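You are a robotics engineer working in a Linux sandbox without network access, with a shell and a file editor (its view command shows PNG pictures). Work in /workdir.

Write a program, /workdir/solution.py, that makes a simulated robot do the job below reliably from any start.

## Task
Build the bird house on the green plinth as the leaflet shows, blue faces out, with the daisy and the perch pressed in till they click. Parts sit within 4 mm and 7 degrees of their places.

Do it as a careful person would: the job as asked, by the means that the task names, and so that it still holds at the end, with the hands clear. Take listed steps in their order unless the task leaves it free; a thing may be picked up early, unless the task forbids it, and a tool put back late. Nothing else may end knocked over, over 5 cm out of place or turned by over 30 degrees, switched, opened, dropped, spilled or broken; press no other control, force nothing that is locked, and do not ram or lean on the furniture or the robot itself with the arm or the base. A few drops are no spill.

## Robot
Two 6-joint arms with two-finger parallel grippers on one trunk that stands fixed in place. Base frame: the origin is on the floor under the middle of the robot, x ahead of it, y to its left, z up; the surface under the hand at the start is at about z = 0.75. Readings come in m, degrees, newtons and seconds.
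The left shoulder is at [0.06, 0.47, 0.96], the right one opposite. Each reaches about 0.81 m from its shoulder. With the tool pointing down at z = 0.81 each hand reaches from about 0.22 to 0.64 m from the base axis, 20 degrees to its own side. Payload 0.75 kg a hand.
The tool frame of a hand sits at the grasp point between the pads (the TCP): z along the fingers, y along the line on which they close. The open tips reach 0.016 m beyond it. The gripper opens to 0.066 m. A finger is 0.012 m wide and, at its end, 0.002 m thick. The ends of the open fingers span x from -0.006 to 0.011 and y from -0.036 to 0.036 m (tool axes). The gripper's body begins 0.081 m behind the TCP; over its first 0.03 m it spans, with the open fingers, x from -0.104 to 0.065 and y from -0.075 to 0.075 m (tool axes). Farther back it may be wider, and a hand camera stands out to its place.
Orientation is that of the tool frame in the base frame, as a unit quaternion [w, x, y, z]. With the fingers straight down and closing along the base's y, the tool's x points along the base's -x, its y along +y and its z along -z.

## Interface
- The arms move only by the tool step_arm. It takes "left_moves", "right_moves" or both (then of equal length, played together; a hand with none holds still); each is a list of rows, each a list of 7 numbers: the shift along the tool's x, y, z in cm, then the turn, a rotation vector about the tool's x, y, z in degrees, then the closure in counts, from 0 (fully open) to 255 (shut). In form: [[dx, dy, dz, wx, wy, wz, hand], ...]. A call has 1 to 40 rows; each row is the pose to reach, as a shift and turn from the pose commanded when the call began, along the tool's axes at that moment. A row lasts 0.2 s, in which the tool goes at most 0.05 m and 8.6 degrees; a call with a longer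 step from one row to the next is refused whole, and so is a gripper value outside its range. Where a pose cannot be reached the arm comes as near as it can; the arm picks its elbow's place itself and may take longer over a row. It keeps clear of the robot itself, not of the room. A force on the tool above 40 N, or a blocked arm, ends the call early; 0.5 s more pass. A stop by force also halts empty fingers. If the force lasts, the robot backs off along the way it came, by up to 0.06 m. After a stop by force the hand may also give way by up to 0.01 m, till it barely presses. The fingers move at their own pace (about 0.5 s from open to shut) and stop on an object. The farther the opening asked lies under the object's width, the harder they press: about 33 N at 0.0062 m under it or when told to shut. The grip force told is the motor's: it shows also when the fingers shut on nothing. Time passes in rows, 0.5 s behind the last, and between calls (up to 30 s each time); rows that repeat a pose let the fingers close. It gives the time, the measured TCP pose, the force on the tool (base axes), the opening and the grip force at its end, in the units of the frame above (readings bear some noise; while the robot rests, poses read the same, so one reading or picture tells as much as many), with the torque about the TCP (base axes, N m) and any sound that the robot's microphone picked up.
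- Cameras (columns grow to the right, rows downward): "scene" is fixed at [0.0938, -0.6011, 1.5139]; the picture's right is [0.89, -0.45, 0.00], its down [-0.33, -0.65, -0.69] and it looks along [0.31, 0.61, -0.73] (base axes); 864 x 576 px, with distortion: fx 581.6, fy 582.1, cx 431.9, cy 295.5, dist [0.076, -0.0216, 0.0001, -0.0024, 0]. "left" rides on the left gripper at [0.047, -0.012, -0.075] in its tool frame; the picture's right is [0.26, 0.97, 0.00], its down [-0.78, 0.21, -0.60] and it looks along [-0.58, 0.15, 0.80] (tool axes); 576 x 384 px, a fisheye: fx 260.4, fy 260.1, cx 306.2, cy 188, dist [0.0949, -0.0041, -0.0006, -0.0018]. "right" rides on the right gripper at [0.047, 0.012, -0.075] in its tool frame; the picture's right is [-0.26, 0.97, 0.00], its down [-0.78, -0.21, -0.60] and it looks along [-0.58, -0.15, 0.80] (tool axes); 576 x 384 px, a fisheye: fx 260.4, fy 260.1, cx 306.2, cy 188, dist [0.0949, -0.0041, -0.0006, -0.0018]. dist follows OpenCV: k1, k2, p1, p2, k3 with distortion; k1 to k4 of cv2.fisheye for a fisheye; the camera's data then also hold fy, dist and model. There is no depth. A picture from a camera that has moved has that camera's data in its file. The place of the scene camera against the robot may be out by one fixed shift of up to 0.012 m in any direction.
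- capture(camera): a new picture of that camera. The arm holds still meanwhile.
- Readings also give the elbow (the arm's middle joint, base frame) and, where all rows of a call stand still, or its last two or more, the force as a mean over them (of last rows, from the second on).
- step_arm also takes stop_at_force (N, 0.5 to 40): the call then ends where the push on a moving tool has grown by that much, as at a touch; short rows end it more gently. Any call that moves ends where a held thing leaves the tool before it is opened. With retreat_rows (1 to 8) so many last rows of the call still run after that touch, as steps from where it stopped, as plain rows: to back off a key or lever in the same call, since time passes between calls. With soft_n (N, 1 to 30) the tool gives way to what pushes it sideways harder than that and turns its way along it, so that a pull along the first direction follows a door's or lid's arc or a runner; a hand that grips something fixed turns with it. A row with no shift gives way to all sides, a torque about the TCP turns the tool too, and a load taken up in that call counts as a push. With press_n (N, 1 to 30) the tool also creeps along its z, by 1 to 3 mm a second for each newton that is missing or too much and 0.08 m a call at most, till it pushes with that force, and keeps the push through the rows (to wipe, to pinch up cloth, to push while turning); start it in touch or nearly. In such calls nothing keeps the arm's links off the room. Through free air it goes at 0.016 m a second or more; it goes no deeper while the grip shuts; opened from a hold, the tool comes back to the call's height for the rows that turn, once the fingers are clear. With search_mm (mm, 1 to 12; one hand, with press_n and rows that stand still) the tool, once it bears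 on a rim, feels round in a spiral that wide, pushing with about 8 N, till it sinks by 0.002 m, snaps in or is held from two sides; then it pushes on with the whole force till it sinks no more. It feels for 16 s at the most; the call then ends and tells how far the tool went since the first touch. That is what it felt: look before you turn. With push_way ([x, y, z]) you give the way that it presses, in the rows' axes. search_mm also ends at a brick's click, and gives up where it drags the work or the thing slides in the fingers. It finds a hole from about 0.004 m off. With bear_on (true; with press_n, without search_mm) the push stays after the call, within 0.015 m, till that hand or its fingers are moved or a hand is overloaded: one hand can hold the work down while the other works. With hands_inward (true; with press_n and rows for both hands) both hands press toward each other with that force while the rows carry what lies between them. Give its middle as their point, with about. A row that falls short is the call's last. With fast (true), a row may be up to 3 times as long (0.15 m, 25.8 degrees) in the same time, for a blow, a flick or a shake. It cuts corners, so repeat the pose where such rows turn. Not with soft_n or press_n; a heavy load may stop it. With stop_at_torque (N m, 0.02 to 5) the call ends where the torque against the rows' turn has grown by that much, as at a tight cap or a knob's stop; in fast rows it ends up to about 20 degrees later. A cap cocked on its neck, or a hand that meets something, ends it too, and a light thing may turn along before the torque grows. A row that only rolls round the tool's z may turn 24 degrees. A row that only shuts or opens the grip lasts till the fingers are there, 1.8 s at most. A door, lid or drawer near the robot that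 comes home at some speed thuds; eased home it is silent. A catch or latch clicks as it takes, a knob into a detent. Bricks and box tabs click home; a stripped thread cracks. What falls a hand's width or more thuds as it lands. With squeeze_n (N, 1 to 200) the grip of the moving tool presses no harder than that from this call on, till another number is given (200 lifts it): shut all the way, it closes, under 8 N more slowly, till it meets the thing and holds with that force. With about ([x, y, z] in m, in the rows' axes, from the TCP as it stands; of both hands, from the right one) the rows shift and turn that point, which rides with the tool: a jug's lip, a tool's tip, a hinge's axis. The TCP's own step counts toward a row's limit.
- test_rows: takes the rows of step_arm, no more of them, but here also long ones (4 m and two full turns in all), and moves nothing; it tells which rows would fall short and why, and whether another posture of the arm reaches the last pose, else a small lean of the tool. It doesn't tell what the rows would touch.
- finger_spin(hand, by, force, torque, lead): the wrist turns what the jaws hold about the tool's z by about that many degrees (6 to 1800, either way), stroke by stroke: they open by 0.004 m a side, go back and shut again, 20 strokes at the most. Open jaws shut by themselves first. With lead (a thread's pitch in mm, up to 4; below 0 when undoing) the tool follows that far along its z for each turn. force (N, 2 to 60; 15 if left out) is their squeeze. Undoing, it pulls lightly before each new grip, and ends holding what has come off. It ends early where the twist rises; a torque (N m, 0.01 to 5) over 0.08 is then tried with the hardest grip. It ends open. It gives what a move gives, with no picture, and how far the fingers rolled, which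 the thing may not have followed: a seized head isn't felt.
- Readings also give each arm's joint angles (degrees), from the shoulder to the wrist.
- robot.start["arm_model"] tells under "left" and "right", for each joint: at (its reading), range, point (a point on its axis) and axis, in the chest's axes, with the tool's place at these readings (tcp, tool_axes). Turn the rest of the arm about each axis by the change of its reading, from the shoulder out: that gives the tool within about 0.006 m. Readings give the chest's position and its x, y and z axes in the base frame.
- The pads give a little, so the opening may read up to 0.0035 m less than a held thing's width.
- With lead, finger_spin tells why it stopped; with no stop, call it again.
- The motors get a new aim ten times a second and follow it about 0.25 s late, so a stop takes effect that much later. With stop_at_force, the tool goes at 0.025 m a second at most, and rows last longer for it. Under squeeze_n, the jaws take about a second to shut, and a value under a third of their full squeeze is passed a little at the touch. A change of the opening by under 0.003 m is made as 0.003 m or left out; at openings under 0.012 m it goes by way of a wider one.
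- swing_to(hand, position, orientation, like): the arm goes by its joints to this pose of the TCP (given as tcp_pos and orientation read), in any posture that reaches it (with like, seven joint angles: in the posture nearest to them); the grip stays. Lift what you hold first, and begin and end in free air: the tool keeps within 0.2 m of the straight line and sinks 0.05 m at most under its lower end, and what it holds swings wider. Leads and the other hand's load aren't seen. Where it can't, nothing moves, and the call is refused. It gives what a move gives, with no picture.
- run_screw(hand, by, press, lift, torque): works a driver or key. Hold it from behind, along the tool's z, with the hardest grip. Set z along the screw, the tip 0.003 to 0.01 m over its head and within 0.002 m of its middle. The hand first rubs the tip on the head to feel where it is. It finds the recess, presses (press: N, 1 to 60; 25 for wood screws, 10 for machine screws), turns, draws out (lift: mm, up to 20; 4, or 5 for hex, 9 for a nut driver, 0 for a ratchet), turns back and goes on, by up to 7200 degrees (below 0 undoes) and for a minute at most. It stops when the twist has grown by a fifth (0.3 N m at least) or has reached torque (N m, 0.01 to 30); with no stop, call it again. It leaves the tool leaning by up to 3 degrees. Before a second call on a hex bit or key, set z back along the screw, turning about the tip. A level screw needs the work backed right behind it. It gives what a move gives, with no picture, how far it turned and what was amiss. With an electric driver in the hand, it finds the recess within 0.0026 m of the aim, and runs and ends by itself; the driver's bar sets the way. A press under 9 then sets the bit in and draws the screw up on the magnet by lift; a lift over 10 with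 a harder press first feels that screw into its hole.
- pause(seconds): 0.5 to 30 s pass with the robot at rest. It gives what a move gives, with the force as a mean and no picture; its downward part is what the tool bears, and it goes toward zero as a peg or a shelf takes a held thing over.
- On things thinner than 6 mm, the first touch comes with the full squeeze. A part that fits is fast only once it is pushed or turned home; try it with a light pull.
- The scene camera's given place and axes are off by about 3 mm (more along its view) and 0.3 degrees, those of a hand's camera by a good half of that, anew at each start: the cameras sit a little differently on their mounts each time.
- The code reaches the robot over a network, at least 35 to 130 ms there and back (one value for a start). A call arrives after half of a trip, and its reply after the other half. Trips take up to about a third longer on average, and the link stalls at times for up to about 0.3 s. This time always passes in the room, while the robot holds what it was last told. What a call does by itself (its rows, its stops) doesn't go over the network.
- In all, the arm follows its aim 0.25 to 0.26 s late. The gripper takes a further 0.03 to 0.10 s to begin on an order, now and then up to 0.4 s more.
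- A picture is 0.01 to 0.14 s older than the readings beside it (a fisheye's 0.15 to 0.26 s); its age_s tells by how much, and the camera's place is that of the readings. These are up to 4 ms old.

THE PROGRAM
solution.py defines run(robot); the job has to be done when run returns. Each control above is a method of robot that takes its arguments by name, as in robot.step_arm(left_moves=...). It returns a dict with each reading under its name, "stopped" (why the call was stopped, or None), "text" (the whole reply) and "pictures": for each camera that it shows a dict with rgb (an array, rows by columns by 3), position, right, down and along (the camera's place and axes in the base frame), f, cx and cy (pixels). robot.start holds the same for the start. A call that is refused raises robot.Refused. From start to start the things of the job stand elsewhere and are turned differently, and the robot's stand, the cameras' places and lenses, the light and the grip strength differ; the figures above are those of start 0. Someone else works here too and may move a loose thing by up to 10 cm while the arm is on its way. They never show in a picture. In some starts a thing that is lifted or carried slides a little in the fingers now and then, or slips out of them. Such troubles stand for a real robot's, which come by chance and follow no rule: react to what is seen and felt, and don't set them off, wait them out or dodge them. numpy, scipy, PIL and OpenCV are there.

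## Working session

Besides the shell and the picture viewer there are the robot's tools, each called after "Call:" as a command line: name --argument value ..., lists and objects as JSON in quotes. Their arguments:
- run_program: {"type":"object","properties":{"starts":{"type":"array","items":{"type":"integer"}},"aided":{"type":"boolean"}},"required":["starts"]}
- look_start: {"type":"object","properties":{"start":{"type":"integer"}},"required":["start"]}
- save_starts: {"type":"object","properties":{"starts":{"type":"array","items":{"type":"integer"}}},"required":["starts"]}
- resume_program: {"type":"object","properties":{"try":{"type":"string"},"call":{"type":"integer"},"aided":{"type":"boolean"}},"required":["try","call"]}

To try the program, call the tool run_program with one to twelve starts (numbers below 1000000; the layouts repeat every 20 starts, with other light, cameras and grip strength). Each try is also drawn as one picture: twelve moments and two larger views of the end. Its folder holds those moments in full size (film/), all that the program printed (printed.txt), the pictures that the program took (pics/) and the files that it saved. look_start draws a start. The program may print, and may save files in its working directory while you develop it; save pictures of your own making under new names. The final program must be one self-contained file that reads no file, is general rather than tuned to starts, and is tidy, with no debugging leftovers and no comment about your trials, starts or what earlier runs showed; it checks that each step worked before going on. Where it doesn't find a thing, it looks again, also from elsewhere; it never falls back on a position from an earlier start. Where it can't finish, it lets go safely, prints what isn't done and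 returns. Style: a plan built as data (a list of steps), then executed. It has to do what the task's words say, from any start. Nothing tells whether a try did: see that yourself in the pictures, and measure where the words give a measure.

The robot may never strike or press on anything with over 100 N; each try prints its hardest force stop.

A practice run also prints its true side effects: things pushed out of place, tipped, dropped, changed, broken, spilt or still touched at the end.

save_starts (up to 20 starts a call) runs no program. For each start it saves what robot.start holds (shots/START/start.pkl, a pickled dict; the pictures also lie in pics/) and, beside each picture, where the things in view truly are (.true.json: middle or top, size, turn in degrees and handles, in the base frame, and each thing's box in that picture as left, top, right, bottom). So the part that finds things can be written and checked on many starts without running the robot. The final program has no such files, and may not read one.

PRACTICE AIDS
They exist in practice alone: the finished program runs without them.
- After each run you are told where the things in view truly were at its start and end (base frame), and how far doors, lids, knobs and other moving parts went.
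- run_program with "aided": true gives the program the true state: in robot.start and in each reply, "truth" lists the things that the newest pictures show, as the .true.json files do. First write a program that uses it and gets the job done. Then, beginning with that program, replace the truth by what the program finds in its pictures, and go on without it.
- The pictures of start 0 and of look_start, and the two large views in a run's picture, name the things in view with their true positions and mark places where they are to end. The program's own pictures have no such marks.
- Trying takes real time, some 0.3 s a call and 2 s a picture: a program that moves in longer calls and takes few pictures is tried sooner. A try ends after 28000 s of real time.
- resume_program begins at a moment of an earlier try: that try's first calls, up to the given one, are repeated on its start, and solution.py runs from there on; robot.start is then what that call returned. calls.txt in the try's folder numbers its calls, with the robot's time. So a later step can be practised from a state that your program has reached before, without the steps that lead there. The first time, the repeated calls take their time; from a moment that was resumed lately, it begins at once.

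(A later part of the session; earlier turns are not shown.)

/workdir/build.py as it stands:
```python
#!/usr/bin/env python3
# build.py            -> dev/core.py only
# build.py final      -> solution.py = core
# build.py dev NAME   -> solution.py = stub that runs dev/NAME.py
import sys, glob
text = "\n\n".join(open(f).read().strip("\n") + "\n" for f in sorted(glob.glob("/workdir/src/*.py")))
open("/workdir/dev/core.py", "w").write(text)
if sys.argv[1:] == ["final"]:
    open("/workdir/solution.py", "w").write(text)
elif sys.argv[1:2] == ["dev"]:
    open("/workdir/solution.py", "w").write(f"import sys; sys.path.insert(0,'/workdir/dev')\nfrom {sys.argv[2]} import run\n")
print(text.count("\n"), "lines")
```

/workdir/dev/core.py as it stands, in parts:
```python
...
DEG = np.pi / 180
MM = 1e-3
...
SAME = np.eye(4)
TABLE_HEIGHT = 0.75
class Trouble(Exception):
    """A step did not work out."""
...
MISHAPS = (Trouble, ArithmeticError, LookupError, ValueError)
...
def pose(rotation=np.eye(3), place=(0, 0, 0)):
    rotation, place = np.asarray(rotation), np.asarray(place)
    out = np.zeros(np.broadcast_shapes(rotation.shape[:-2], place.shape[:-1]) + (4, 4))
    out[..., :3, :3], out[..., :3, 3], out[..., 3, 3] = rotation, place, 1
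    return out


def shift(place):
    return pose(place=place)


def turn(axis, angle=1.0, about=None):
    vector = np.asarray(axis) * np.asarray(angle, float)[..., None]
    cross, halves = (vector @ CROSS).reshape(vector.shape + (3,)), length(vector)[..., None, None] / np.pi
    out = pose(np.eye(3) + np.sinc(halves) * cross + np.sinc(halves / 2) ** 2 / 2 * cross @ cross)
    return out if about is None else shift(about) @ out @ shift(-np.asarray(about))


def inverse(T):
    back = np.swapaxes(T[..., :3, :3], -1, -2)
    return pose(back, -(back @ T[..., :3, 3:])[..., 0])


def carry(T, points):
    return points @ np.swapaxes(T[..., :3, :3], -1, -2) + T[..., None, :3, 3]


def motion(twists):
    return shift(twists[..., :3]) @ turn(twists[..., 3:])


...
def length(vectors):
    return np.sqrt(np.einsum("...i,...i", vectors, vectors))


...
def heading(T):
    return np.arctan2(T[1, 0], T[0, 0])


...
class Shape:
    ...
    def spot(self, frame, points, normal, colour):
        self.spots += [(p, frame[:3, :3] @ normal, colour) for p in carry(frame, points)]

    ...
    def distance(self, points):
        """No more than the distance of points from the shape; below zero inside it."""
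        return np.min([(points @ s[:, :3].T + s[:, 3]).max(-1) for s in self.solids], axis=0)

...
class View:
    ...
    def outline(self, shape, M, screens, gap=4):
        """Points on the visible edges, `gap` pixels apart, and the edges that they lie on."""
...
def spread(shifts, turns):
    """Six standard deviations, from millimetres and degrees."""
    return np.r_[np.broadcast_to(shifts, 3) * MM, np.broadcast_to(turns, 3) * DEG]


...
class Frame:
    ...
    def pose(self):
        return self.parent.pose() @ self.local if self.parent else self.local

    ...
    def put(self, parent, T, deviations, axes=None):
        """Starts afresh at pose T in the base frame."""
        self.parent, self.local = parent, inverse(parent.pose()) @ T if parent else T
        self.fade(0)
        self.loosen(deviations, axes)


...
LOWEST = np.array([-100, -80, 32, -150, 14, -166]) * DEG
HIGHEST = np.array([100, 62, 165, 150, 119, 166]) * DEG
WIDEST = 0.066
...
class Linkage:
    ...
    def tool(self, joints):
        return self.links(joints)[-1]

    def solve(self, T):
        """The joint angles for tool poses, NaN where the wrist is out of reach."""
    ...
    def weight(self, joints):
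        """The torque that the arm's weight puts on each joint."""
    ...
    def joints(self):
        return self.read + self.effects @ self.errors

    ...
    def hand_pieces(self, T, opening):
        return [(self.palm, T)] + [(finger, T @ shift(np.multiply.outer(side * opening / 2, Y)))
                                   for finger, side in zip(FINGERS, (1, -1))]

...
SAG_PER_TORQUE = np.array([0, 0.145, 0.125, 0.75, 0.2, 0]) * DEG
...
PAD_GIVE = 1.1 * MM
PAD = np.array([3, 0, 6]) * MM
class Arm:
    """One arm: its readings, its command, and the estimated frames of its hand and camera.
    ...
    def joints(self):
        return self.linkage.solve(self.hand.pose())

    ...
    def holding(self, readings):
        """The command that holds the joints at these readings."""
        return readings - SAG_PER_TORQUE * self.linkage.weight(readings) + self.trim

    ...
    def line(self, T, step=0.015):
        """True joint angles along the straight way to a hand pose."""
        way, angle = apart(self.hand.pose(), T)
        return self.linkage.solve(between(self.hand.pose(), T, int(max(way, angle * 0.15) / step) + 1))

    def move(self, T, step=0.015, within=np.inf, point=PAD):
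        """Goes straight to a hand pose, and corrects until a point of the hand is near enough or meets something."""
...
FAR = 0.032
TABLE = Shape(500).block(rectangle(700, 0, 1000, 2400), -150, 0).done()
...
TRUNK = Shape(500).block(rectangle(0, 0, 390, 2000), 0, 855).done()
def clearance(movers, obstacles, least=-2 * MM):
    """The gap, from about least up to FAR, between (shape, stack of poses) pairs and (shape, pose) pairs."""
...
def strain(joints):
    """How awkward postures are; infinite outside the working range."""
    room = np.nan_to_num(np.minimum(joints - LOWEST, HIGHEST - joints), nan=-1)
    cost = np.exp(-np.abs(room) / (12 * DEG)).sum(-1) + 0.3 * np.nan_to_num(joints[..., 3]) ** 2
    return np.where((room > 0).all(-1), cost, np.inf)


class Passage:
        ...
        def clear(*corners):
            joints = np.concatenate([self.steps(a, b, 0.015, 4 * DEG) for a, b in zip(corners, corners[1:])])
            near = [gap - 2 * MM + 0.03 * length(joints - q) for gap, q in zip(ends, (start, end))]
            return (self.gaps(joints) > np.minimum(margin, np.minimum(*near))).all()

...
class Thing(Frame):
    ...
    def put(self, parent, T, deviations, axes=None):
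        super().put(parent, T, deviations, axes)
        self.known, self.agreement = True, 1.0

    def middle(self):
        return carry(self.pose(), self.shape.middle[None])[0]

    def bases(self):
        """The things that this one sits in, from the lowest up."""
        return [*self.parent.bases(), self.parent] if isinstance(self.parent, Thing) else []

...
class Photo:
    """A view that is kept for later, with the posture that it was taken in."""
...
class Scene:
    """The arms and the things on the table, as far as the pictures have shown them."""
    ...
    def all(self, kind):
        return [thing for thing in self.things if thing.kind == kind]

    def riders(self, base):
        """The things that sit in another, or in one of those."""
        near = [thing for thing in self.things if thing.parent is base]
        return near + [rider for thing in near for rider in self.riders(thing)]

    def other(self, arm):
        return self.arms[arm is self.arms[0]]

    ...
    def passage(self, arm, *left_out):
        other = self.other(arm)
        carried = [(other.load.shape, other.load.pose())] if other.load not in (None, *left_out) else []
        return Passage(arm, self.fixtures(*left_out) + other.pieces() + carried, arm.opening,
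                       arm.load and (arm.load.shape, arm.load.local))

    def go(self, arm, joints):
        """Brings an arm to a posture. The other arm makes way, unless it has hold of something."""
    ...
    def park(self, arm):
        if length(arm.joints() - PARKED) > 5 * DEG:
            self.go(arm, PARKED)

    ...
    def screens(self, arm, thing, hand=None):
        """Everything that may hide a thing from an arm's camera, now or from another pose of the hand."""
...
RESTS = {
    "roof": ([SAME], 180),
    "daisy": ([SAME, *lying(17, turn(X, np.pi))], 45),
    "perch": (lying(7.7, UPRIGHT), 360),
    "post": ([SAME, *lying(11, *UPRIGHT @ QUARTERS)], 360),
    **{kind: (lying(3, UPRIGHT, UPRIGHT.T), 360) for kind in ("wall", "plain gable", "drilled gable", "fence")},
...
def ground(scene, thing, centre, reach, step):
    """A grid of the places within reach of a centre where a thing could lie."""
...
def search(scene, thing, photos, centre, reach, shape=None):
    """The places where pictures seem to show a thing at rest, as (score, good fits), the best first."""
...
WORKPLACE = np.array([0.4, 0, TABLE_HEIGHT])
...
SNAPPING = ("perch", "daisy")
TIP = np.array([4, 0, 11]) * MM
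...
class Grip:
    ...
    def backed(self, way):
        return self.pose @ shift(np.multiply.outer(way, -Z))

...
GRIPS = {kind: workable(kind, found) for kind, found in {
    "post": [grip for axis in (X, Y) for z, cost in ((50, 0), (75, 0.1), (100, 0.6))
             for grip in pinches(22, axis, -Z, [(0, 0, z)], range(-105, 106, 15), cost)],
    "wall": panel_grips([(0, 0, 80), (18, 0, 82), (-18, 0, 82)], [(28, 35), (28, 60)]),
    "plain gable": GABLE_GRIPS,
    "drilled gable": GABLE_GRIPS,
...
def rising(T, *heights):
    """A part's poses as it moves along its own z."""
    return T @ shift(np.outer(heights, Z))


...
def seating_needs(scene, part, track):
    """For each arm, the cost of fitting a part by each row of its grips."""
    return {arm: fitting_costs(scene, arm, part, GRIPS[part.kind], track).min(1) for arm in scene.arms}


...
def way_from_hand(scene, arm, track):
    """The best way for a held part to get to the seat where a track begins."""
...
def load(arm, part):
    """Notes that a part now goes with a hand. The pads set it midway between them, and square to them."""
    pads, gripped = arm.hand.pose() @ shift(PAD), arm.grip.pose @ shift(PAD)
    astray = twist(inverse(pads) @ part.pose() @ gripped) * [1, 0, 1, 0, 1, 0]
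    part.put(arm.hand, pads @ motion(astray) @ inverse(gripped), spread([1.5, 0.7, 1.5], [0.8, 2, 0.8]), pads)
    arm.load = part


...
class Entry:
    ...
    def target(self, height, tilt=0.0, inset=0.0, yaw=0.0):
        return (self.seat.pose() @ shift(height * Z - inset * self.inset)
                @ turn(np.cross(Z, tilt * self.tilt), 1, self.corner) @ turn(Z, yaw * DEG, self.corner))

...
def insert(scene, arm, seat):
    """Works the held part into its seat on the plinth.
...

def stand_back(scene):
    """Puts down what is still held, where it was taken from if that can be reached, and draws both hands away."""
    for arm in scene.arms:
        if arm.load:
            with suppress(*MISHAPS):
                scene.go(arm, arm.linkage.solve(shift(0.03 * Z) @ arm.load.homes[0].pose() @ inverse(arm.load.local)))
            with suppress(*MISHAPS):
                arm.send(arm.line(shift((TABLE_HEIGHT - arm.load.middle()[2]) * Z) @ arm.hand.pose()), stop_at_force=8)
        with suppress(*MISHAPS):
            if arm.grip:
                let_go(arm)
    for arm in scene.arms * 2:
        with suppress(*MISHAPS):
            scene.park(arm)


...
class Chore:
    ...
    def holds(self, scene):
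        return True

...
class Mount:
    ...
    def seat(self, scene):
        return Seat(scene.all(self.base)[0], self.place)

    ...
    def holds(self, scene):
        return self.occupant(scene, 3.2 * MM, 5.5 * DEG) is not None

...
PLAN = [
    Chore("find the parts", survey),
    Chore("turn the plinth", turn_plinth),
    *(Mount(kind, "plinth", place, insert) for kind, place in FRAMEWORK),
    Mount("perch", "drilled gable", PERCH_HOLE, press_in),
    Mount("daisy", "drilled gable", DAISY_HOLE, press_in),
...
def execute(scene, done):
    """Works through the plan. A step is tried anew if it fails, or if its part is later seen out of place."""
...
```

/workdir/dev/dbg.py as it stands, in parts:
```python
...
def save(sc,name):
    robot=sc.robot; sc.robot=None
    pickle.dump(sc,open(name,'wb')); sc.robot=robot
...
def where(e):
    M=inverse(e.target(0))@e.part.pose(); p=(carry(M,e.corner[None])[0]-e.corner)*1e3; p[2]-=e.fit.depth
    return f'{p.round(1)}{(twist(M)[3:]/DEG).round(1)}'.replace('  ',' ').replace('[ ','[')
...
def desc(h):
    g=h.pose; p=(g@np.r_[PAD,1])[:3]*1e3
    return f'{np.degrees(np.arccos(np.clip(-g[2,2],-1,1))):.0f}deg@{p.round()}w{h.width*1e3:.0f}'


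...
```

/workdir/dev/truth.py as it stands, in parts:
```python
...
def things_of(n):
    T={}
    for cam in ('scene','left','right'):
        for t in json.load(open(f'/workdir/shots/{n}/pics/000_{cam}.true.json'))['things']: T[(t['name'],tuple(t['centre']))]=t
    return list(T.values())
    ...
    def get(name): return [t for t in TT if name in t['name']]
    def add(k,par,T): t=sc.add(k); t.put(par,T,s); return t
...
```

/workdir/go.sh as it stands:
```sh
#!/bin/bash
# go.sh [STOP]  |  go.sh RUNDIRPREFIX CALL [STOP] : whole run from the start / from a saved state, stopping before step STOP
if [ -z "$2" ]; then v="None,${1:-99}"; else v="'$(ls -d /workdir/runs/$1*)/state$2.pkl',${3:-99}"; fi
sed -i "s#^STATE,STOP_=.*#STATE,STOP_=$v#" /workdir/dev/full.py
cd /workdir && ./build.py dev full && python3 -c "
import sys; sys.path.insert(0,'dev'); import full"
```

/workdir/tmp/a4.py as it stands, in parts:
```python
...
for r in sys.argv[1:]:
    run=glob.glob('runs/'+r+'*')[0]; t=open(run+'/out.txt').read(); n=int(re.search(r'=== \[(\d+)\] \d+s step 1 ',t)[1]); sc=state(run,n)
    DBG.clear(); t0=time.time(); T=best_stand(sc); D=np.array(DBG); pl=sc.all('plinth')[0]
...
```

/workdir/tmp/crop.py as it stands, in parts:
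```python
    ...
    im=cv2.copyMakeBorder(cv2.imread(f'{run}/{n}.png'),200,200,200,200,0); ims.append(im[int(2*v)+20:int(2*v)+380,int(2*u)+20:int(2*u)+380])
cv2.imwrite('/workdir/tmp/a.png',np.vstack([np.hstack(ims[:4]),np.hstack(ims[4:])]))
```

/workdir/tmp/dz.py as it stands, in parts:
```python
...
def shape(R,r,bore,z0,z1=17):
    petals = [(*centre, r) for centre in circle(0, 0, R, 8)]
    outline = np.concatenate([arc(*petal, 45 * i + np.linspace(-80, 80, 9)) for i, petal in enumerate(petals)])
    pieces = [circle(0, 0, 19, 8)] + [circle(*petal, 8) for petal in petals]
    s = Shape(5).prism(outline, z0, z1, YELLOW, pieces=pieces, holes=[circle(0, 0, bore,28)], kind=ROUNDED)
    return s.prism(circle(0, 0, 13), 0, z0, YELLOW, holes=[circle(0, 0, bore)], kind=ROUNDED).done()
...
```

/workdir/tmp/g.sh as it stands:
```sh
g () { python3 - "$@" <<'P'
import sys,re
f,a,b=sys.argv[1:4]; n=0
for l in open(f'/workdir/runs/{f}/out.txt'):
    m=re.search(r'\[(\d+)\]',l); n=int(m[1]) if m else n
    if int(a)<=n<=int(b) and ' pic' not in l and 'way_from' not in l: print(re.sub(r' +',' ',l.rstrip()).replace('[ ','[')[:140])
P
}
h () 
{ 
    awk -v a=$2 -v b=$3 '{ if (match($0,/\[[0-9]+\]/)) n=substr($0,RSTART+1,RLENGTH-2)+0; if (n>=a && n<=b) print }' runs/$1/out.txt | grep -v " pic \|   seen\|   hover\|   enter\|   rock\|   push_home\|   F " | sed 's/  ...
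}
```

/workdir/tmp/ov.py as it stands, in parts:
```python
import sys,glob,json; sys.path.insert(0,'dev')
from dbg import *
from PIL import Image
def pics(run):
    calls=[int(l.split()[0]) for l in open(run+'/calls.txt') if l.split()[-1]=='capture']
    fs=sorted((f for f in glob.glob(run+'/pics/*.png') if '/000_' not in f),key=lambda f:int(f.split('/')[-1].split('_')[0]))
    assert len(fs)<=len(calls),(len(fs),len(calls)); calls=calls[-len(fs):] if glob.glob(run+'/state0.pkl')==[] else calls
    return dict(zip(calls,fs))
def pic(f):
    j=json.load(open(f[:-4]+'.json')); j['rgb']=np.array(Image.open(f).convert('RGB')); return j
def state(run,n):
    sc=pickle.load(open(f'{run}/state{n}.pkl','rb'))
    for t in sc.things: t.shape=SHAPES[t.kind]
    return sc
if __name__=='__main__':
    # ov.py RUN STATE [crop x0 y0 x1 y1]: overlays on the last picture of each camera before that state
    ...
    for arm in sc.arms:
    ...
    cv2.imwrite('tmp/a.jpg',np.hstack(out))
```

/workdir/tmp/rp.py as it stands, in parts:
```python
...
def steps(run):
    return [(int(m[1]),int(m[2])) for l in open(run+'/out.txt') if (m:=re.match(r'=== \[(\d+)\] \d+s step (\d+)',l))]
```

```bash
cd /workdir; cat > tmp/a5.py <<'P'
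import sys,re,time; sys.path[:0]=['.','dev','tmp']
from ov import *
import core
run=glob.glob('runs/'+sys.argv[1]+'*')[0]; t=open(run+'/out.txt').read(); n=int(re.search(r'=== \[(\d+)\] \d+s step 10 ',t)[1])
sc=state(run,n); st=PLAN[10]; seat=st.seat(sc); track=rising(seat.pose(),0,.0025,.017); G=GRIPS['perch']; part,=sc.all('perch')
L,R=sc.arms; needs=seating_needs(sc,part,track); rng=np.random.default_rng(1)
print('seatable R',[(desc(G[r,0])[:6]+f'z{(G[r,0].pose@np.r_[TIP,1])[2]*1e3:.0f}',round(needs[R][r],1)) for r in range(len(G.width)) if np.isfinite(needs[R][r])],'L',np.isfinite(needs[L]).sum())
m=core.meeting; C=[]
def meeting(*a): r=m(*a); C.append(np.isfinite(r[0])); return r
core.meeting=meeting
for r in range(len(G.width)):
    g=G[r,0]; z=(g.pose@np.r_[TIP,1])[2]*1e3; lean=np.degrees(np.arccos(-g.pose[2,2]))
    if abs(z-18)>1 or lean<85 or g.pose[0,1]<0: continue
    out=[]
    for k in range(5):
        L.load=part; L.grip=replace(g,cost=0.); e=motion(rng.normal(size=6)*spread([1.5,.2,1.5],[1,3,1])*(k>0))
        part.put(L.hand,L.hand.pose()@shift(PAD)@e@shift(-PAD)@inverse(g.pose),spread(.1,.1)); C.clear()
        w=way_from_hand(sc,L,track); out.append(f'{w.cost:.0f}({sum(C)}/{len(C)})'+(desc(w.next_grip)[:3]+desc(w.next_grip)[-3:] if w.next_grip else ''))
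    print(desc(g),*out,flush=True)
P
python3 tmp/a5.py 048_start64
```

```text
seatable R [('70deg@z18', np.float64(23.1)), ('70deg@z18', np.float64(24.9)), ('60deg@z18', np.float64(4.5)), ('50deg@z18', np.float64(4.4)), ('50deg@z18', np.float64(3.5)), ('40deg@z18', np.float64(6.3)), ('40deg@z18', np.float64(5.4)), ('70deg@z27', np.float64(2.7)), ('60deg@z27', np.float64(3.4)), ('60deg@z27', np.float64(1.9)), ('50deg@z27', np.float64(4.1)), ('50deg@z27', np.float64(3.1)), ('40deg@z27', np.float64(6.8)), ('40deg@z27', np.float64(6.3)), ('90deg@z42', np.float64(23.6)), ('75deg@z42', np.float64(13.2)), ('60deg@z42', np.float64(15.4)), ('60deg@z42', np.float64(13.8)), ('45deg@z42', np.float64(18.2)), ('45deg@z42', np.float64(16.5))] L 0
120deg@[ 0.  5. 16.]w11 inf(0/0) 10(1/1)50dw11 11(1/1)50dw11 10(1/1)50dw11 10(1/1)50dw11
110deg@[ 0.  5. 17.]w11 inf(0/0) inf(0/0) inf(0/0) inf(0/0) inf(0/0)
100deg@[ 0.  5. 18.]w11 inf(0/0) inf(0/0) inf(0/0) inf(0/0) inf(0/0)
90deg@[ 0.  5. 19.]w11 inf(0/0) inf(0/0) inf(0/0) inf(0/0) inf(0/0)
```

```bash
cd /workdir; python3 - <<'P'
import sys; sys.path.insert(0,'tmp'); from ed import sub
sub('76','''    """What it costs to take a part out of a hand by each grip, added to the needs of its row."""
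    held = [giver.linkage.hand_pieces(given.backed(way), given.opening) for way in (0, 0.02)]
    gaps = np.where(needs[:, None] < needs.min() + 4, FAR, 0 * grips.width)
    for share, pieces in ((0, held[0]), (0.4, held[0]), (1, held[0]), (0, held[1])):
        able = gaps > 4 * MM
        hands = taker.linkage.hand_pieces(grips[able].backed(share * grips.standoff[able]), grips.opening[able])
        gaps[able] = np.minimum(gaps[able], clearance(hands, pieces, 4 * MM))
''','''    """What it costs to take a part out of a hand by each grip, added to the needs of its row. The dear rows come last."""
    held = [giver.linkage.hand_pieces(given.backed(way), given.opening) for way in (0, 0.02)]
    cheap = needs < needs.min() + 4
    for rows in (cheap, ~cheap & np.isfinite(needs)):
        gaps = np.where(rows[:, None], FAR, 0 * grips.width)
        for share, pieces in ((0, held[0]), (0.4, held[0]), (1, held[0]), (0, held[1])):
            able = gaps > 4 * MM
            hands = taker.linkage.hand_pieces(grips[able].backed(share * grips.standoff[able]), grips.opening[able])
            gaps[able] = np.minimum(gaps[able], clearance(hands, pieces, 4 * MM))
        if (gaps > 4 * MM).any():
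            break
''')
P
./build.py; sed -i 's/ or g.pose\[0,1\]<0//; s/^print(.seatable.*//' tmp/a5.py; time python3 tmp/a5.py 048_start64; grep -h "!!!" runs/04[689]_*/out.txt | sed 's/!!! \[[0-9]*\] [0-9]*s//' | sort | uniq -c | sort -rn | cut -c1-120; . tmp/g.sh; sed -n '/\[500\] 1173s/,/\[528\]/p' runs/048_start77/out.txt | cut -c1-170
```

```text
2486 lines
120deg@[ 0.  5. 16.]w11 18(1/1)75dw16 10(1/1)50dw11 11(1/1)50dw11 10(1/1)50dw11 10(1/1)50dw11
120deg@[ 0.  4. 15.]w11 10(1/1)50dw11 10(1/1)50dw11 10(1/1)50dw11 9(1/1)60dw11 9(1/1)60dw11
110deg@[ 0.  5. 17.]w11 19(5/5)75dw16 19(5/5)75dw16 19(5/5)75dw16 19(4/4)75dw16 19(5/5)75dw16
110deg@[ 0.  4. 15.]w11 11(1/1)50dw11 18(1/1)75dw16 10(1/1)50dw11 11(1/1)50dw11 11(1/1)50dw11
100deg@[ 0.  5. 18.]w11 19(3/3)75dw16 19(3/3)75dw16 19(4/4)75dw16 19(3/3)75dw16 19(4/4)75dw16
100deg@[ 0.  5. 16.]w11 19(5/5)75dw16 19(3/3)75dw16 19(3/3)75dw16 19(4/4)75dw16 19(3/3)75dw16
90deg@[ 0.  5. 19.]w11 19(1/1)75dw16 19(2/2)75dw16 20(1/1)75dw16 19(1/1)75dw16 19(1/1)75dw16
90deg@[ 0.  5. 17.]w11 19(3/3)75dw16 19(3/3)75dw16 19(3/3)75dw16 19(2/2)75dw16 19(4/4)75dw16
      6  no hand can get at the post
      4  the hands find no grip that suits the fence
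      1  the roof is not where it was
      1  the right arm was held up: stopped in row 6 (right hand): the held thing left the tool; the commanded pose is n
      1  the plain gable does not go in
      1  the perch is nowhere to be seen
      1  the perch is not where it was
      1  the perch cannot be tilted over its place
      1  the fence does not go in
      1  the drilled gable is not where it was
      1  the daisy is not where it was
=== [500] 1173s step 10 fit a perch to the drilled gable cpu 133
  [500] 1173s way_from_table (1s) 13.2 right 75deg@[ 3.  4. 42.]w16 > None
[506] r pic perch:105/0.82 roof:44/0.77 rightb:263/0.58 fence:159/0.86 fence:72/0.25!0.8
[509] r pic perch:123/0.87 roof:47/0.89 rightb:290/0.59 fence:135/0.85 fence:44/0.10!0.8
  [514] 1199s pick_up failed: the perch is not where it was
!!! [514] 1199s the perch is not where it was
  [514] 1199s recover
[522] r pic perch:61/0.90 rightb:155/0.65 fence:27/0.34!0.6 fence:99/0.27!0.2
[525] r pic perch:97/0.94 roof:131/0.95 rightb:187/0.64 fence:91/0.61 fence:137/0.29!0.7 daisy:44/0.95
[528] r pic perch:58/0.94 rightb:209/0.38!0.8 fence:148/0.38!0.5 fence:71/0.48!0.7
real	0m38.567s
user	0m58.932s
sys	0m0.404s
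```

```bash
cd /workdir; cat dev/dry.py; sed -n 12,60p dev/truth.py; sed -n '150,260p' dev/dbg.py; cat dev/full.py
```

```text
from dbg import *
import json
class Dry:
    """kinematic stand-in"""
    Refused=RuntimeError
    def __init__(s,n):
        s.start=pickle.load(open(f'/workdir/shots/{n}/start.pkl','rb')); s.r=dict(s.start); s.calls=0
        s.lk={k:Linkage(Belief(),np.add(s.start["arm_model"][k]["point"][1], s.start["chest position"])) for k in('left','right')}; s.cmd={}
    def setp(s,k,T):
        s.cmd[k]=T; l=s.lk[k]; q=l.solve(T); R=l.tool(q+SAG_PER_TORQUE*l.weight(q))
        s.r=dict(s.r); s.r[k+'_tcp_pos']=R[:3,3]; s.r[k+'_orientation']=np.roll(Rotation.from_matrix(R[:3,:3]).as_quat(),1); s.r['stopped']=None; s.r['text']=''; s.calls+=1
        return s.r
    def swing_to(s,hand,position,orientation,like): return s.setp(hand,pose(Rotation.from_quat(np.roll(orientation,-1)).as_matrix(),position))
    def step_arm(s,left_moves=None,right_moves=None,**kw):
        for k,m in (('left',left_moves),('right',right_moves)):
            if m: m=np.array(m[-1]); s.setp(k,s.cmd[k]@motion(np.r_[m[:3]/100,m[3:6]*DEG])); s.r[k+'_width']=WIDEST*(1-m[6]/255)
        return s.r
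    def capture(s,camera): return s.start
    def pause(s,seconds): return s.r
    def add(k,par,T): t=sc.add(k); t.put(par,T,s); return t
    def flat(t,z=.75): return P(*t['centre'][:2],z,t['yaw'])
    add('plinth',sc.table,flat(get('plinth')[0]))
    w=sorted(get('side wall'),key=lambda t:t['centre'][0])[0]
    bl=add('left board',sc.table,flat(w)@inverse(at(*PANEL_RACK[0],0)))
    br=add('right board',sc.table,flat([t for t in get('parts board') if t['centre'][1]<0][0]))
    for xy,yaw in zip(POST_RACK,(0,90,0,-90)): add('post',bl,bl.pose()@at(*xy,13,yaw))
    for xy,k in zip(PANEL_RACK,PANELS): add(k,bl,bl.pose()@at(*xy,13))
    for xy in FENCE_RACK: add('fence',br,br.pose()@at(*xy,13))
    add('roof',sc.table,flat(get('roof')[0],.759))
    d=get('daisy')[0]; add('daisy',sc.table,flat(d,.759))
    p=get('perch')[0]
    add('perch',sc.table,P(*p['centre'],p['yaw']+180)@turn(X,p['tilt']*DEG)@shift([0,0,-.0245]))
    c=br.pose()[:3,3]
    lf=get('lealeaf') or [t for t in TT if 'leaflet' in t['name'] and 'yaw' in t and t['centre'][2]>.85]
    add('leaflet',sc.table,P(*(np.array(lf[0]['centre'][:2]) if lf else c[:2]+[.225,.045]),.75,-90)@shift([0,.004,0]))
    add('lamp',sc.table,P(c[0]+.157,c[1]-.28,.75,-90))
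    for a in sc.arms:
        T=a.linkage.tool(a.holding(PARKED)); a.command=T; a.note(sc.robot.setp(a.name,T))
    return sc
    def wrap(name,after=None,before=None):
        o=getattr(core,name)
        def f(*a,**k):
            t=time.time()
            if before: say(f'  {stamp()} {name}',before(*a))
            try: r=o(*a,**k)
            except Trouble as e: say(f'  {stamp()} {name} failed:',e); raise
            if after: say(f'  {stamp()} {name} ({time.time()-t:.0f}s)',after(r,*a))
            return r
        setattr(core,name,f)
    way=lambda w,*a: f'{w.cost:.1f} '+(f'{w.arm.name} {desc(w.grip)} > {w.next_grip and desc(w.next_grip)}' if w.arm else '')
    wrap('way_from_table',way); wrap('way_from_hand',way)
    wrap('best_stand',lambda T,*a:f'{T[:2,3].round(3)} {heading(T)/DEG:.0f}')
    wrap('stroke',lambda r,*a:f'{r[0].name} {desc(r[1])} {r[2][0][:2,3].round(3)} {heading(r[2][0])/DEG:.0f} -> {r[2][-1][:2,3].round(3)} {heading(r[2][-1])/DEG:.0f}')
    if DROPS:
        mv=Arm.move
        def move(s,*a,**k):
            mv(s,*a,**k)
            if s.load and s.load.kind in DROPS and sys._getframe(1).f_code.co_name=='pick_up':
                DROPS.remove(s.load.kind); say(f'  [{robot.n}] DROP',s.load.kind); s.set_opening(s.opening+.005); s.set_opening(0)
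        Arm.move=move
    wrap('pick_up',lambda r,sc,w:rel(w.grip.pose@w.part.local)+f' w{w.arm.opening*1e3:.1f}')
    wrap('hand_over',lambda r,sc,w:rel(w.next_grip.pose@w.part.local)+f' w{sc.other(w.arm).opening*1e3:.1f}')
    wrap('hunt',lambda r,sc,t,*a:(t.middle()*1e3).round(),lambda sc,t,c,*a:f'{t.kind} {(c*1e3).round()}')
    wrap('is_there',lambda r,sc,t:f'{t.kind} {r}'); wrap('check_hold',lambda r,sc,a:rel(a.grip.pose@a.load.local) if a.load else 'LEFT BEHIND')
    rc=core.recover
    def recover(scene,e):
        keep(); say(f'  {stamp()} recover')
        try: rc(scene,e)
        except Exception as e2:
            say(f'!!! {stamp()} recovering',e2 if isinstance(e2,Trouble) else traceback.format_exc()); FAILS.extend([-1,-1])
            if len(FAILS)>=MAXFAIL[0]: raise SystemExit
            raise
    core.recover=recover
    fo=Arm.follow; F=open('follow.pkl','wb')
    def follow(s,joints,push=0.0,relax=True):
        q0=s.linkage.read.copy(); tr=s.trim.copy(); left=fo(s,joints,push,relax)
        if relax: pickle.dump((robot.n,s.name,q0,s.to_readings(joints),left,tr,s.linkage.weight(s.linkage.read),s.load and s.load.kind,getattr(s,'aims',None)),F); F.flush()
        return left
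    Arm.follow=follow
    se=Arm.send
    def send(s,aims,**k): s.aims=np.array(aims); se(s,aims,**k)
    Arm.send=send
    last={}
    def truth(r):
        for t in r.get('truth') or []:
            if 'centre' not in t: continue
            c=np.array(t['centre']); L=last.setdefault(t['name'],[])
            if not any(length(c-p)<.006 for p in L):
                kinds=[k for k in SHAPES if k.split()[-1] in t['name']]
                mine=[th for th in sc.things if th.kind in kinds and th.known]
                if mine and not any(a.load in mine for a in sc.arms) and not any(length(th.middle()-c)<.022 for th in mine): say(f'  [{robot.n}] TRUTH',t['name'],(c*1e3).round(),t.get('yaw'),t.get('tilt'))
                L.append(c); del L[:-8]
    robot.hook=truth
DROPS=[]; STOP=[99]; FAILS=[]; MAXFAIL=[5]
def whole(robot,state=None,stop=99):
    STOP[0]=stop
    if state: sc=resume(robot,state); robot=sc.robot; done={PLAN[i] for i in sc.done}
    else: robot=Log(robot); trace(robot); sc=Scene(robot); done=set()
    instrument(robot,sc,done)
    try: execute(sc,done)
    except SystemExit: return
    stand_back(sc)
    left=[PLAN.index(s) for s in PLAN if s not in done or not s.holds(sc)]; say('LEFT',left); print('left',left)
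    for s in PLAN[2:]:
        p=s.occupant(sc,.05,1)
        if p: w,a=s.seat(sc).error(p); say(f'  {s.kind} {w*1e3:.1f}mm {a/DEG:.1f}deg')
from dbg import *
STATE,STOP_=None,99
def run(robot): whole(robot,STATE,STOP_)
```

```bash
cd /workdir; cat > tmp/a6.py <<'P'
import sys,re,time; sys.path[:0]=['.','dev','tmp']
from ov import *
from truth import things_of
for run in sorted(glob.glob('runs/0[345]*')):
    try: L=load(run)
    except Exception: continue
    if not L or 'truth' not in L[0][2] or L[0][2].get('clock',1)>1: continue
    n=int(run.split('start')[1]); T0=things_of(n%20); out=[]; seen=set()
    t=open(run+'/out.txt').read() if glob.glob(run+'/out.txt') else ''
    steps={int(k):int(c) for c,k in reversed(re.findall(r'=== \[(\d+)\] \d+s step (\d+) ',t))}
    lim={'plinth':1,'roof':14,'daisy':11,'perch':10,'board':99,'fence':12,'leaflet':99,'post':2,'wall':6,'gable':8}
    for i,(nm,kw,r) in enumerate(L):
        for th in r.get('truth') or []:
            k=[k for k in lim if k in th['name']]
            if not k or 'centre' not in th or i>steps.get(lim[k[0]],9999)+(4 if k[0]!='zz' else 0): continue
            ds=[length(np.subtract(th['centre'],u['centre'])) for u in T0 if u['name']==th['name']]
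            if ds and min(ds)>.015 and (th['name'],round(min(ds),2)) not in seen and (k[0] not in('board','leaflet') or min(ds)<.15):
                seen.add((th['name'],round(min(ds),2))); out.append(f"{k[0]}@{i}:{min(ds)*1e3:.0f}")
    print(run[5:],n%20,' '.join(out[:8]))
P
python3 tmp/a6.py 2>&1 | awk 'NF>2'; python3 tmp/a6.py | wc -l; grep -n -B2 -A12 "def good" src/30_vision.py
```

```text
039_start20 0 daisy@51:31
039_start24 4 roof@1498:23
041_start5 5 plinth@90:65
041_start8 8 perch@55:32
042_start26 6 roof@100:30
046_start59 19 post@0:65 roof@98:49
048_start63 3 roof@118:18 roof@119:27 daisy@590:30 roof@596:35
048_start75 15 post@142:16 wall@142:17
049_start80 0 roof@48:42 roof@593:46 roof@594:32 roof@597:17
050_start69 9 plinth@88:88
050_start70 10 wall@257:26 wall@257:23 gable@257:19 gable@257:21 board@257:27
051_start83 3 roof@118:19 roof@119:27 roof@121:35
051_start99 19 post@0:65
50
26-
27-    @property
28:    def good(self):
29-        plain = self.edges > 35 and self.edge_share > 0.72
30-        return plain or (self.edges >= 15 and self.edge_share > 0.5 and self.colour_share > np.clip(1.05 - self.edge_share, 0.2, 0.4))
31-
32-
33-class View:
34-    """One picture of a hand's fisheye camera. All poses here are in the camera's frame.
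35-
36-    The cast is the light's hue. If it is not known, the picture is taken to be mostly table top.
37-    """
38-
39-    def __init__(self, picture, cast=None):
40-        self.picture, self.rgb = picture, picture["rgb"].astype(np.float32)
```

```bash
cd /workdir; cat > dev/stress.py <<'P'
"""stress.py SEED0 SEED1: whole plan on a kinematic stand-in from saved after-survey states, with noise. Finds planning dead ends."""
import sys,re,time,os; sys.path[:0]=['/workdir/dev','/workdir/tmp']; os.chdir('/workdir')
from ov import *
import core, traceback
from types import SimpleNamespace as NS
RUNS={}
for run in sorted(glob.glob('runs/04[689]_*')+glob.glob('runs/05[0-9]_*')):
    if glob.glob(run+'/state0.pkl'):
        m=re.search(r'=== \[(\d+)\] \d+s step 1 ',open(run+'/out.txt').read())
        if m: RUNS.setdefault(int(run.split('start')[1])%20,[]).append((run,int(m[1])))
LOG=[]; G=NS(step='',rng=None,calls=0,verbose=False)
def note(*a):
    LOG.append(f'{G.step}:'+' '.join(map(str,a)))
    if G.verbose: print(LOG[-1],flush=True)
def who():
    f=sys._getframe(2); out=[]
    while f and len(out)<3:
        if f.f_code.co_name not in('follow','send','move','go','f','<lambda>','press','wiggle'): out.append(f.f_code.co_name)
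        f=f.f_back
    return '<'.join(out)
def setq(s,q):
    s.command=s.linkage.tool(q); r=q+SAG_PER_TORQUE*s.linkage.weight(q)-s.trim; s.reading=s.linkage.tool(r); s.linkage.note(s.reading)
def send(s,aims,**o):
    aims=np.array(aims); G.calls+=1
    if not np.isfinite(aims).all(): raise Trouble(f'the {s.name} arm does not reach that far')
    q0=s.joints(); setq(s,aims[-1])
    s.opening=float(s.grip.width-PAD_GIVE) if s.grip and s.closure==255 else WIDEST*(1-s.closure/255)
    true=aims+(s.joints()-aims[-1]); sc=s.scene
    if length(true[-1]-q0)>.3*DEG:
        over=np.maximum(LOWEST-true,true-HIGHEST).max(0)/DEG
        if over.max()>6: note('RANGE',s.name,who(),over.argmax(),round(over.max()))
        o_=sc.other(s); hp=s.linkage.pieces(true,np.full(len(true),s.opening))[:5]; near=s.hand.pose()[:3,3]
        for name,obs in [(t.kind,[(t.shape,t.pose())]) for t in sc.things if t.known and t is not s.load and t is not G.held.get(s)]+[('trunk',[(TRUNK,SAME)]),('arm',o_.pieces()),('table',[(TABLE,sc.table.pose())])]:
            g=clearance(hp,obs,-FAR).min()
            if g<-4*MM: note('HIT',s.name,name,round(g*1e3),who())
Arm.send=send; Arm.anchor=lambda s:setattr(s,'adrift',False); Scene.call=lambda *a,**k:None
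fo=Arm.follow; Arm.follow=lambda s,j,push=0.,relax=True: fo(s,j,0.,True)
Arm.bear=lambda s,f:None
def observe(sc,arms,doubtful=()):
    out=[]
    for arm in arms:
        p=Photo(sc,arm,arm.lens); out.append(p)
        for t in {e for d in doubtful for e in(*d.bases(),d)}:
            n=len(arm.lens.outline(t.shape,inverse(arm.camera.pose())@t.pose(),sc.screens(arm,t),2 if t.shape.round else 4)[0])
            p.matches[t]=NS(good=n>=22,edges=n,edge_share=.9) if n>=16 else None
    return out
Scene.observe=observe; core.left_behind=lambda *a:False
def press_home(sc,e): e.arm.move(e.target(0)@inverse(e.part.local)); sc.clicks+=1
core.press_home=press_home
ld=core.load
def load_(arm,part):
    ld(arm,part)
    if part.kind!='plinth':
        e=motion(G.rng.normal(size=6)*spread([1.3,.1,1.2],[.4,1.5,.4])*(3 if G.rng.random()<.04 else 1)); part.local=shift(PAD)@e@shift(-PAD)@part.local
core.load=load_
pi=core.pinch
def pinch_(sc,arm,part,grip): G.held[arm]=part; pi(sc,arm,part,grip)
core.pinch=pinch_
tp=core.turn_plinth
def turn_(sc):
    tp(sc); pl,=sc.all('plinth'); T=pl.pose(); r=G.rng
    pl.local=inverse(sc.table.pose())@shift([*r.normal(size=2)*.004,0])@T@turn(Z,r.normal(-1.5,2.2)*DEG); T=pl.pose()
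    G.stand=f'({T[0,3]:.3f} {T[1,3]:+.3f} {heading(T)/DEG:.0f})'; G.sig.append(G.stand)
PLAN[1].work=turn_
wt=core.way_from_table
def wt_(sc,parts,track):
    w=wt(sc,parts,track)
    if w.cost>(22 if parts[0].kind in SNAPPING else 9): G.sig.append(f'{parts[0].kind[:5]}={w.cost:.0f}')
    return w
core.way_from_table=wt_
ho=core.hand_over
def ho_(sc,w): G.sig.append(w.part.kind[:2]+'>'); ho(sc,w)
core.hand_over=ho_
for C in (Chore,Mount):
    def do(s,sc,o=C.do):
        G.step=PLAN.index(s)
        try: o(s,sc)
        except Exception as e:
            note('!!!',e if isinstance(e,Trouble) else traceback.format_exc()); G.fails+=1; save(sc,f'tmp/stress/{G.seed}_{G.fails}.pkl')
            if G.fails>3: raise SystemExit
            raise
    C.do=do
core.print=lambda *a:None
def disturb(sc,r):
    for t in sc.all('leaflet'): t.local=t.local@motion(r.normal(size=6)*spread(5,1.5)*[1,1,0,0,0,1])
    if r.random()<.5: return ''
    kind=r.choice(['roof','daisy','perch','perch','left board','plinth']); t,=sc.all(kind); T=t.pose(); riders=sc.riders(t)
    others=[(o.shape,o.pose()) for o in sc.things if o.known and o is not t and o not in riders]
    for _ in range(60):
        a=r.uniform(0,7); d=r.uniform(.025,.1); M=shift([d*np.cos(a),d*np.sin(a),0])@T
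        base=[b for b in sc.all('right board') if t.kind in RESTS and b.shape.distance(carry(inverse(b.pose()),t.middle()[None]*[1,1,0]+.755*Z))[0]<0]
        mid=carry(M,t.shape.middle[None])
        if base and base[0].shape.distance(carry(inverse(base[0].pose()),mid*[1,1,0]+.755*Z))[0]>0: continue
        if mid[0,0]>.27+t.shape.size*.4 and clearance([(t.shape,(shift(3*MM*Z)@M)[None])],others,-FAR)[0]>1.5*MM:
            t.local=inverse(t.parent.pose())@M; return f'{kind} moved {d*np.cos(a)*1e3:.0f},{d*np.sin(a)*1e3:.0f}'
    return ''
def one(seed):
    r=G.rng=np.random.default_rng(seed); G.seed=seed; n=seed%20; run,k=RUNS[n][r.integers(len(RUNS[n]))]
    sc=state(run,k); sc.dice=np.random.default_rng(seed); LOG.clear(); G.fails=0; G.sig=[]; G.held={}; G.calls=0; t0=time.process_time()
    for t in sc.things: t.agreement=1.; t.homes=[]
    for a in sc.arms: a.hand.local=SAME; a.trim=np.zeros(6); setq(a,a.holding(a.linkage.read))
    moved=disturb(sc,r); done={PLAN[0]}
    try: execute(sc,done); G.step='end'; stand_back(sc)
    except SystemExit: pass
    left=[PLAN.index(s) for s in PLAN if s not in done or not s.holds(sc)]
    print(seed,f'L{n}',moved,*G.sig,'FAILED '+str(left) if left else 'ok',f'{time.process_time()-t0:.0f}s',*['\n      '+l for l in list(dict.fromkeys(LOG))[:8]],flush=True)
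if __name__=='__main__':
    os.makedirs('tmp/stress',exist_ok=True)
    for seed in range(int(sys.argv[1]),int(sys.argv[2]),int(sys.argv[3]) if sys.argv[3:] else 1): one(seed)
P
export OMP_NUM_THREADS=1 OPENBLAS_NUM_THREADS=1; (python3 dev/stress.py 0 4 2 > tmp/o1 2>&1 & python3 dev/stress.py 1 4 2 > tmp/o2 2>&1; wait); cat tmp/o1 tmp/o2 | cut -c1-200
```

```text
0 L0 perch moved 26,-8 (0.365 +0.041 -19) ok 69s
2 L2  (0.376 +0.054 -18) pe> pe> ok 80s 
      10:HIT right table -6 pinch<pinch_<take
1 L1  (0.342 -0.086 -9) ok 76s
3 L3  (0.401 +0.053 -20) ok 66s 
      10:HIT right right board -4 pinch<pinch_<take
```

```bash
cd /workdir; python3 - <<'P'
import sys; sys.path.insert(0,'tmp'); from ed import sub
sub('85','''def stand_back(scene):
    """Puts down what is still held, where it was taken from if that can be reached, and draws both hands away."""
    for arm in scene.arms:
        if arm.load:
            with suppress(*MISHAPS):
                scene.go(arm, arm.linkage.solve(shift(0.03 * Z) @ arm.load.homes[0].pose() @ inverse(arm.load.local)))
            with suppress(*MISHAPS):
                arm.send(arm.line(shift((TABLE_HEIGHT - arm.load.middle()[2]) * Z) @ arm.hand.pose()), stop_at_force=8)
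        with suppress(*MISHAPS):
''','''def put_down(scene, arm):
    """Lowers a held part till it touches: where it was taken from if that can be reached, else on a free spot."""
    part = arm.load
    foot = np.r_[part.middle()[:2], carry(part.pose(), part.shape.skin)[:, 2].min()]
    spots = ground(scene, part, WORKPLACE, (0.15, 0.45), 0.03)
    poses = np.r_[[part.homes[0].pose()], shift(spots[np.argsort(length(spots - foot))] - foot) @ part.pose()]
    joints = arm.linkage.solve(shift(0.035 * Z) @ poses @ inverse(part.local))
    scene.park(scene.other(arm))
    scene.go(arm, joints[np.isfinite(strain(joints)) & (scene.passage(arm).gaps(joints) > 3 * MM)][0])
    arm.send(arm.line(shift(-0.04 * Z) @ arm.hand.pose()), stop_at_force=8)


def stand_back(scene):
    """Puts down what is still held, and draws both hands away."""
    for arm in sorted(scene.arms, key=lambda arm: arm.load is not None):
        with suppress(*MISHAPS):
            if arm.load:
                put_down(scene, arm)
        with suppress(*MISHAPS):
''')
P
./go.sh; export OMP_NUM_THREADS=1 OPENBLAS_NUM_THREADS=1; nohup nice -n 19 python3 dev/stress.py 4 200 2 > tmp/s1 2>&1 &
cd /workdir; OMP_NUM_THREADS=1 OPENBLAS_NUM_THREADS=1 nohup nice -n 19 python3 dev/stress.py 5 200 2 > tmp/s2 2>&1 &
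sleep 20; free -m
```

```text
2496 lines
               total        used        free      shared  buff/cache   available
Mem:            3984         548        2881          13         813        3436
Swap:              0           0           0
```

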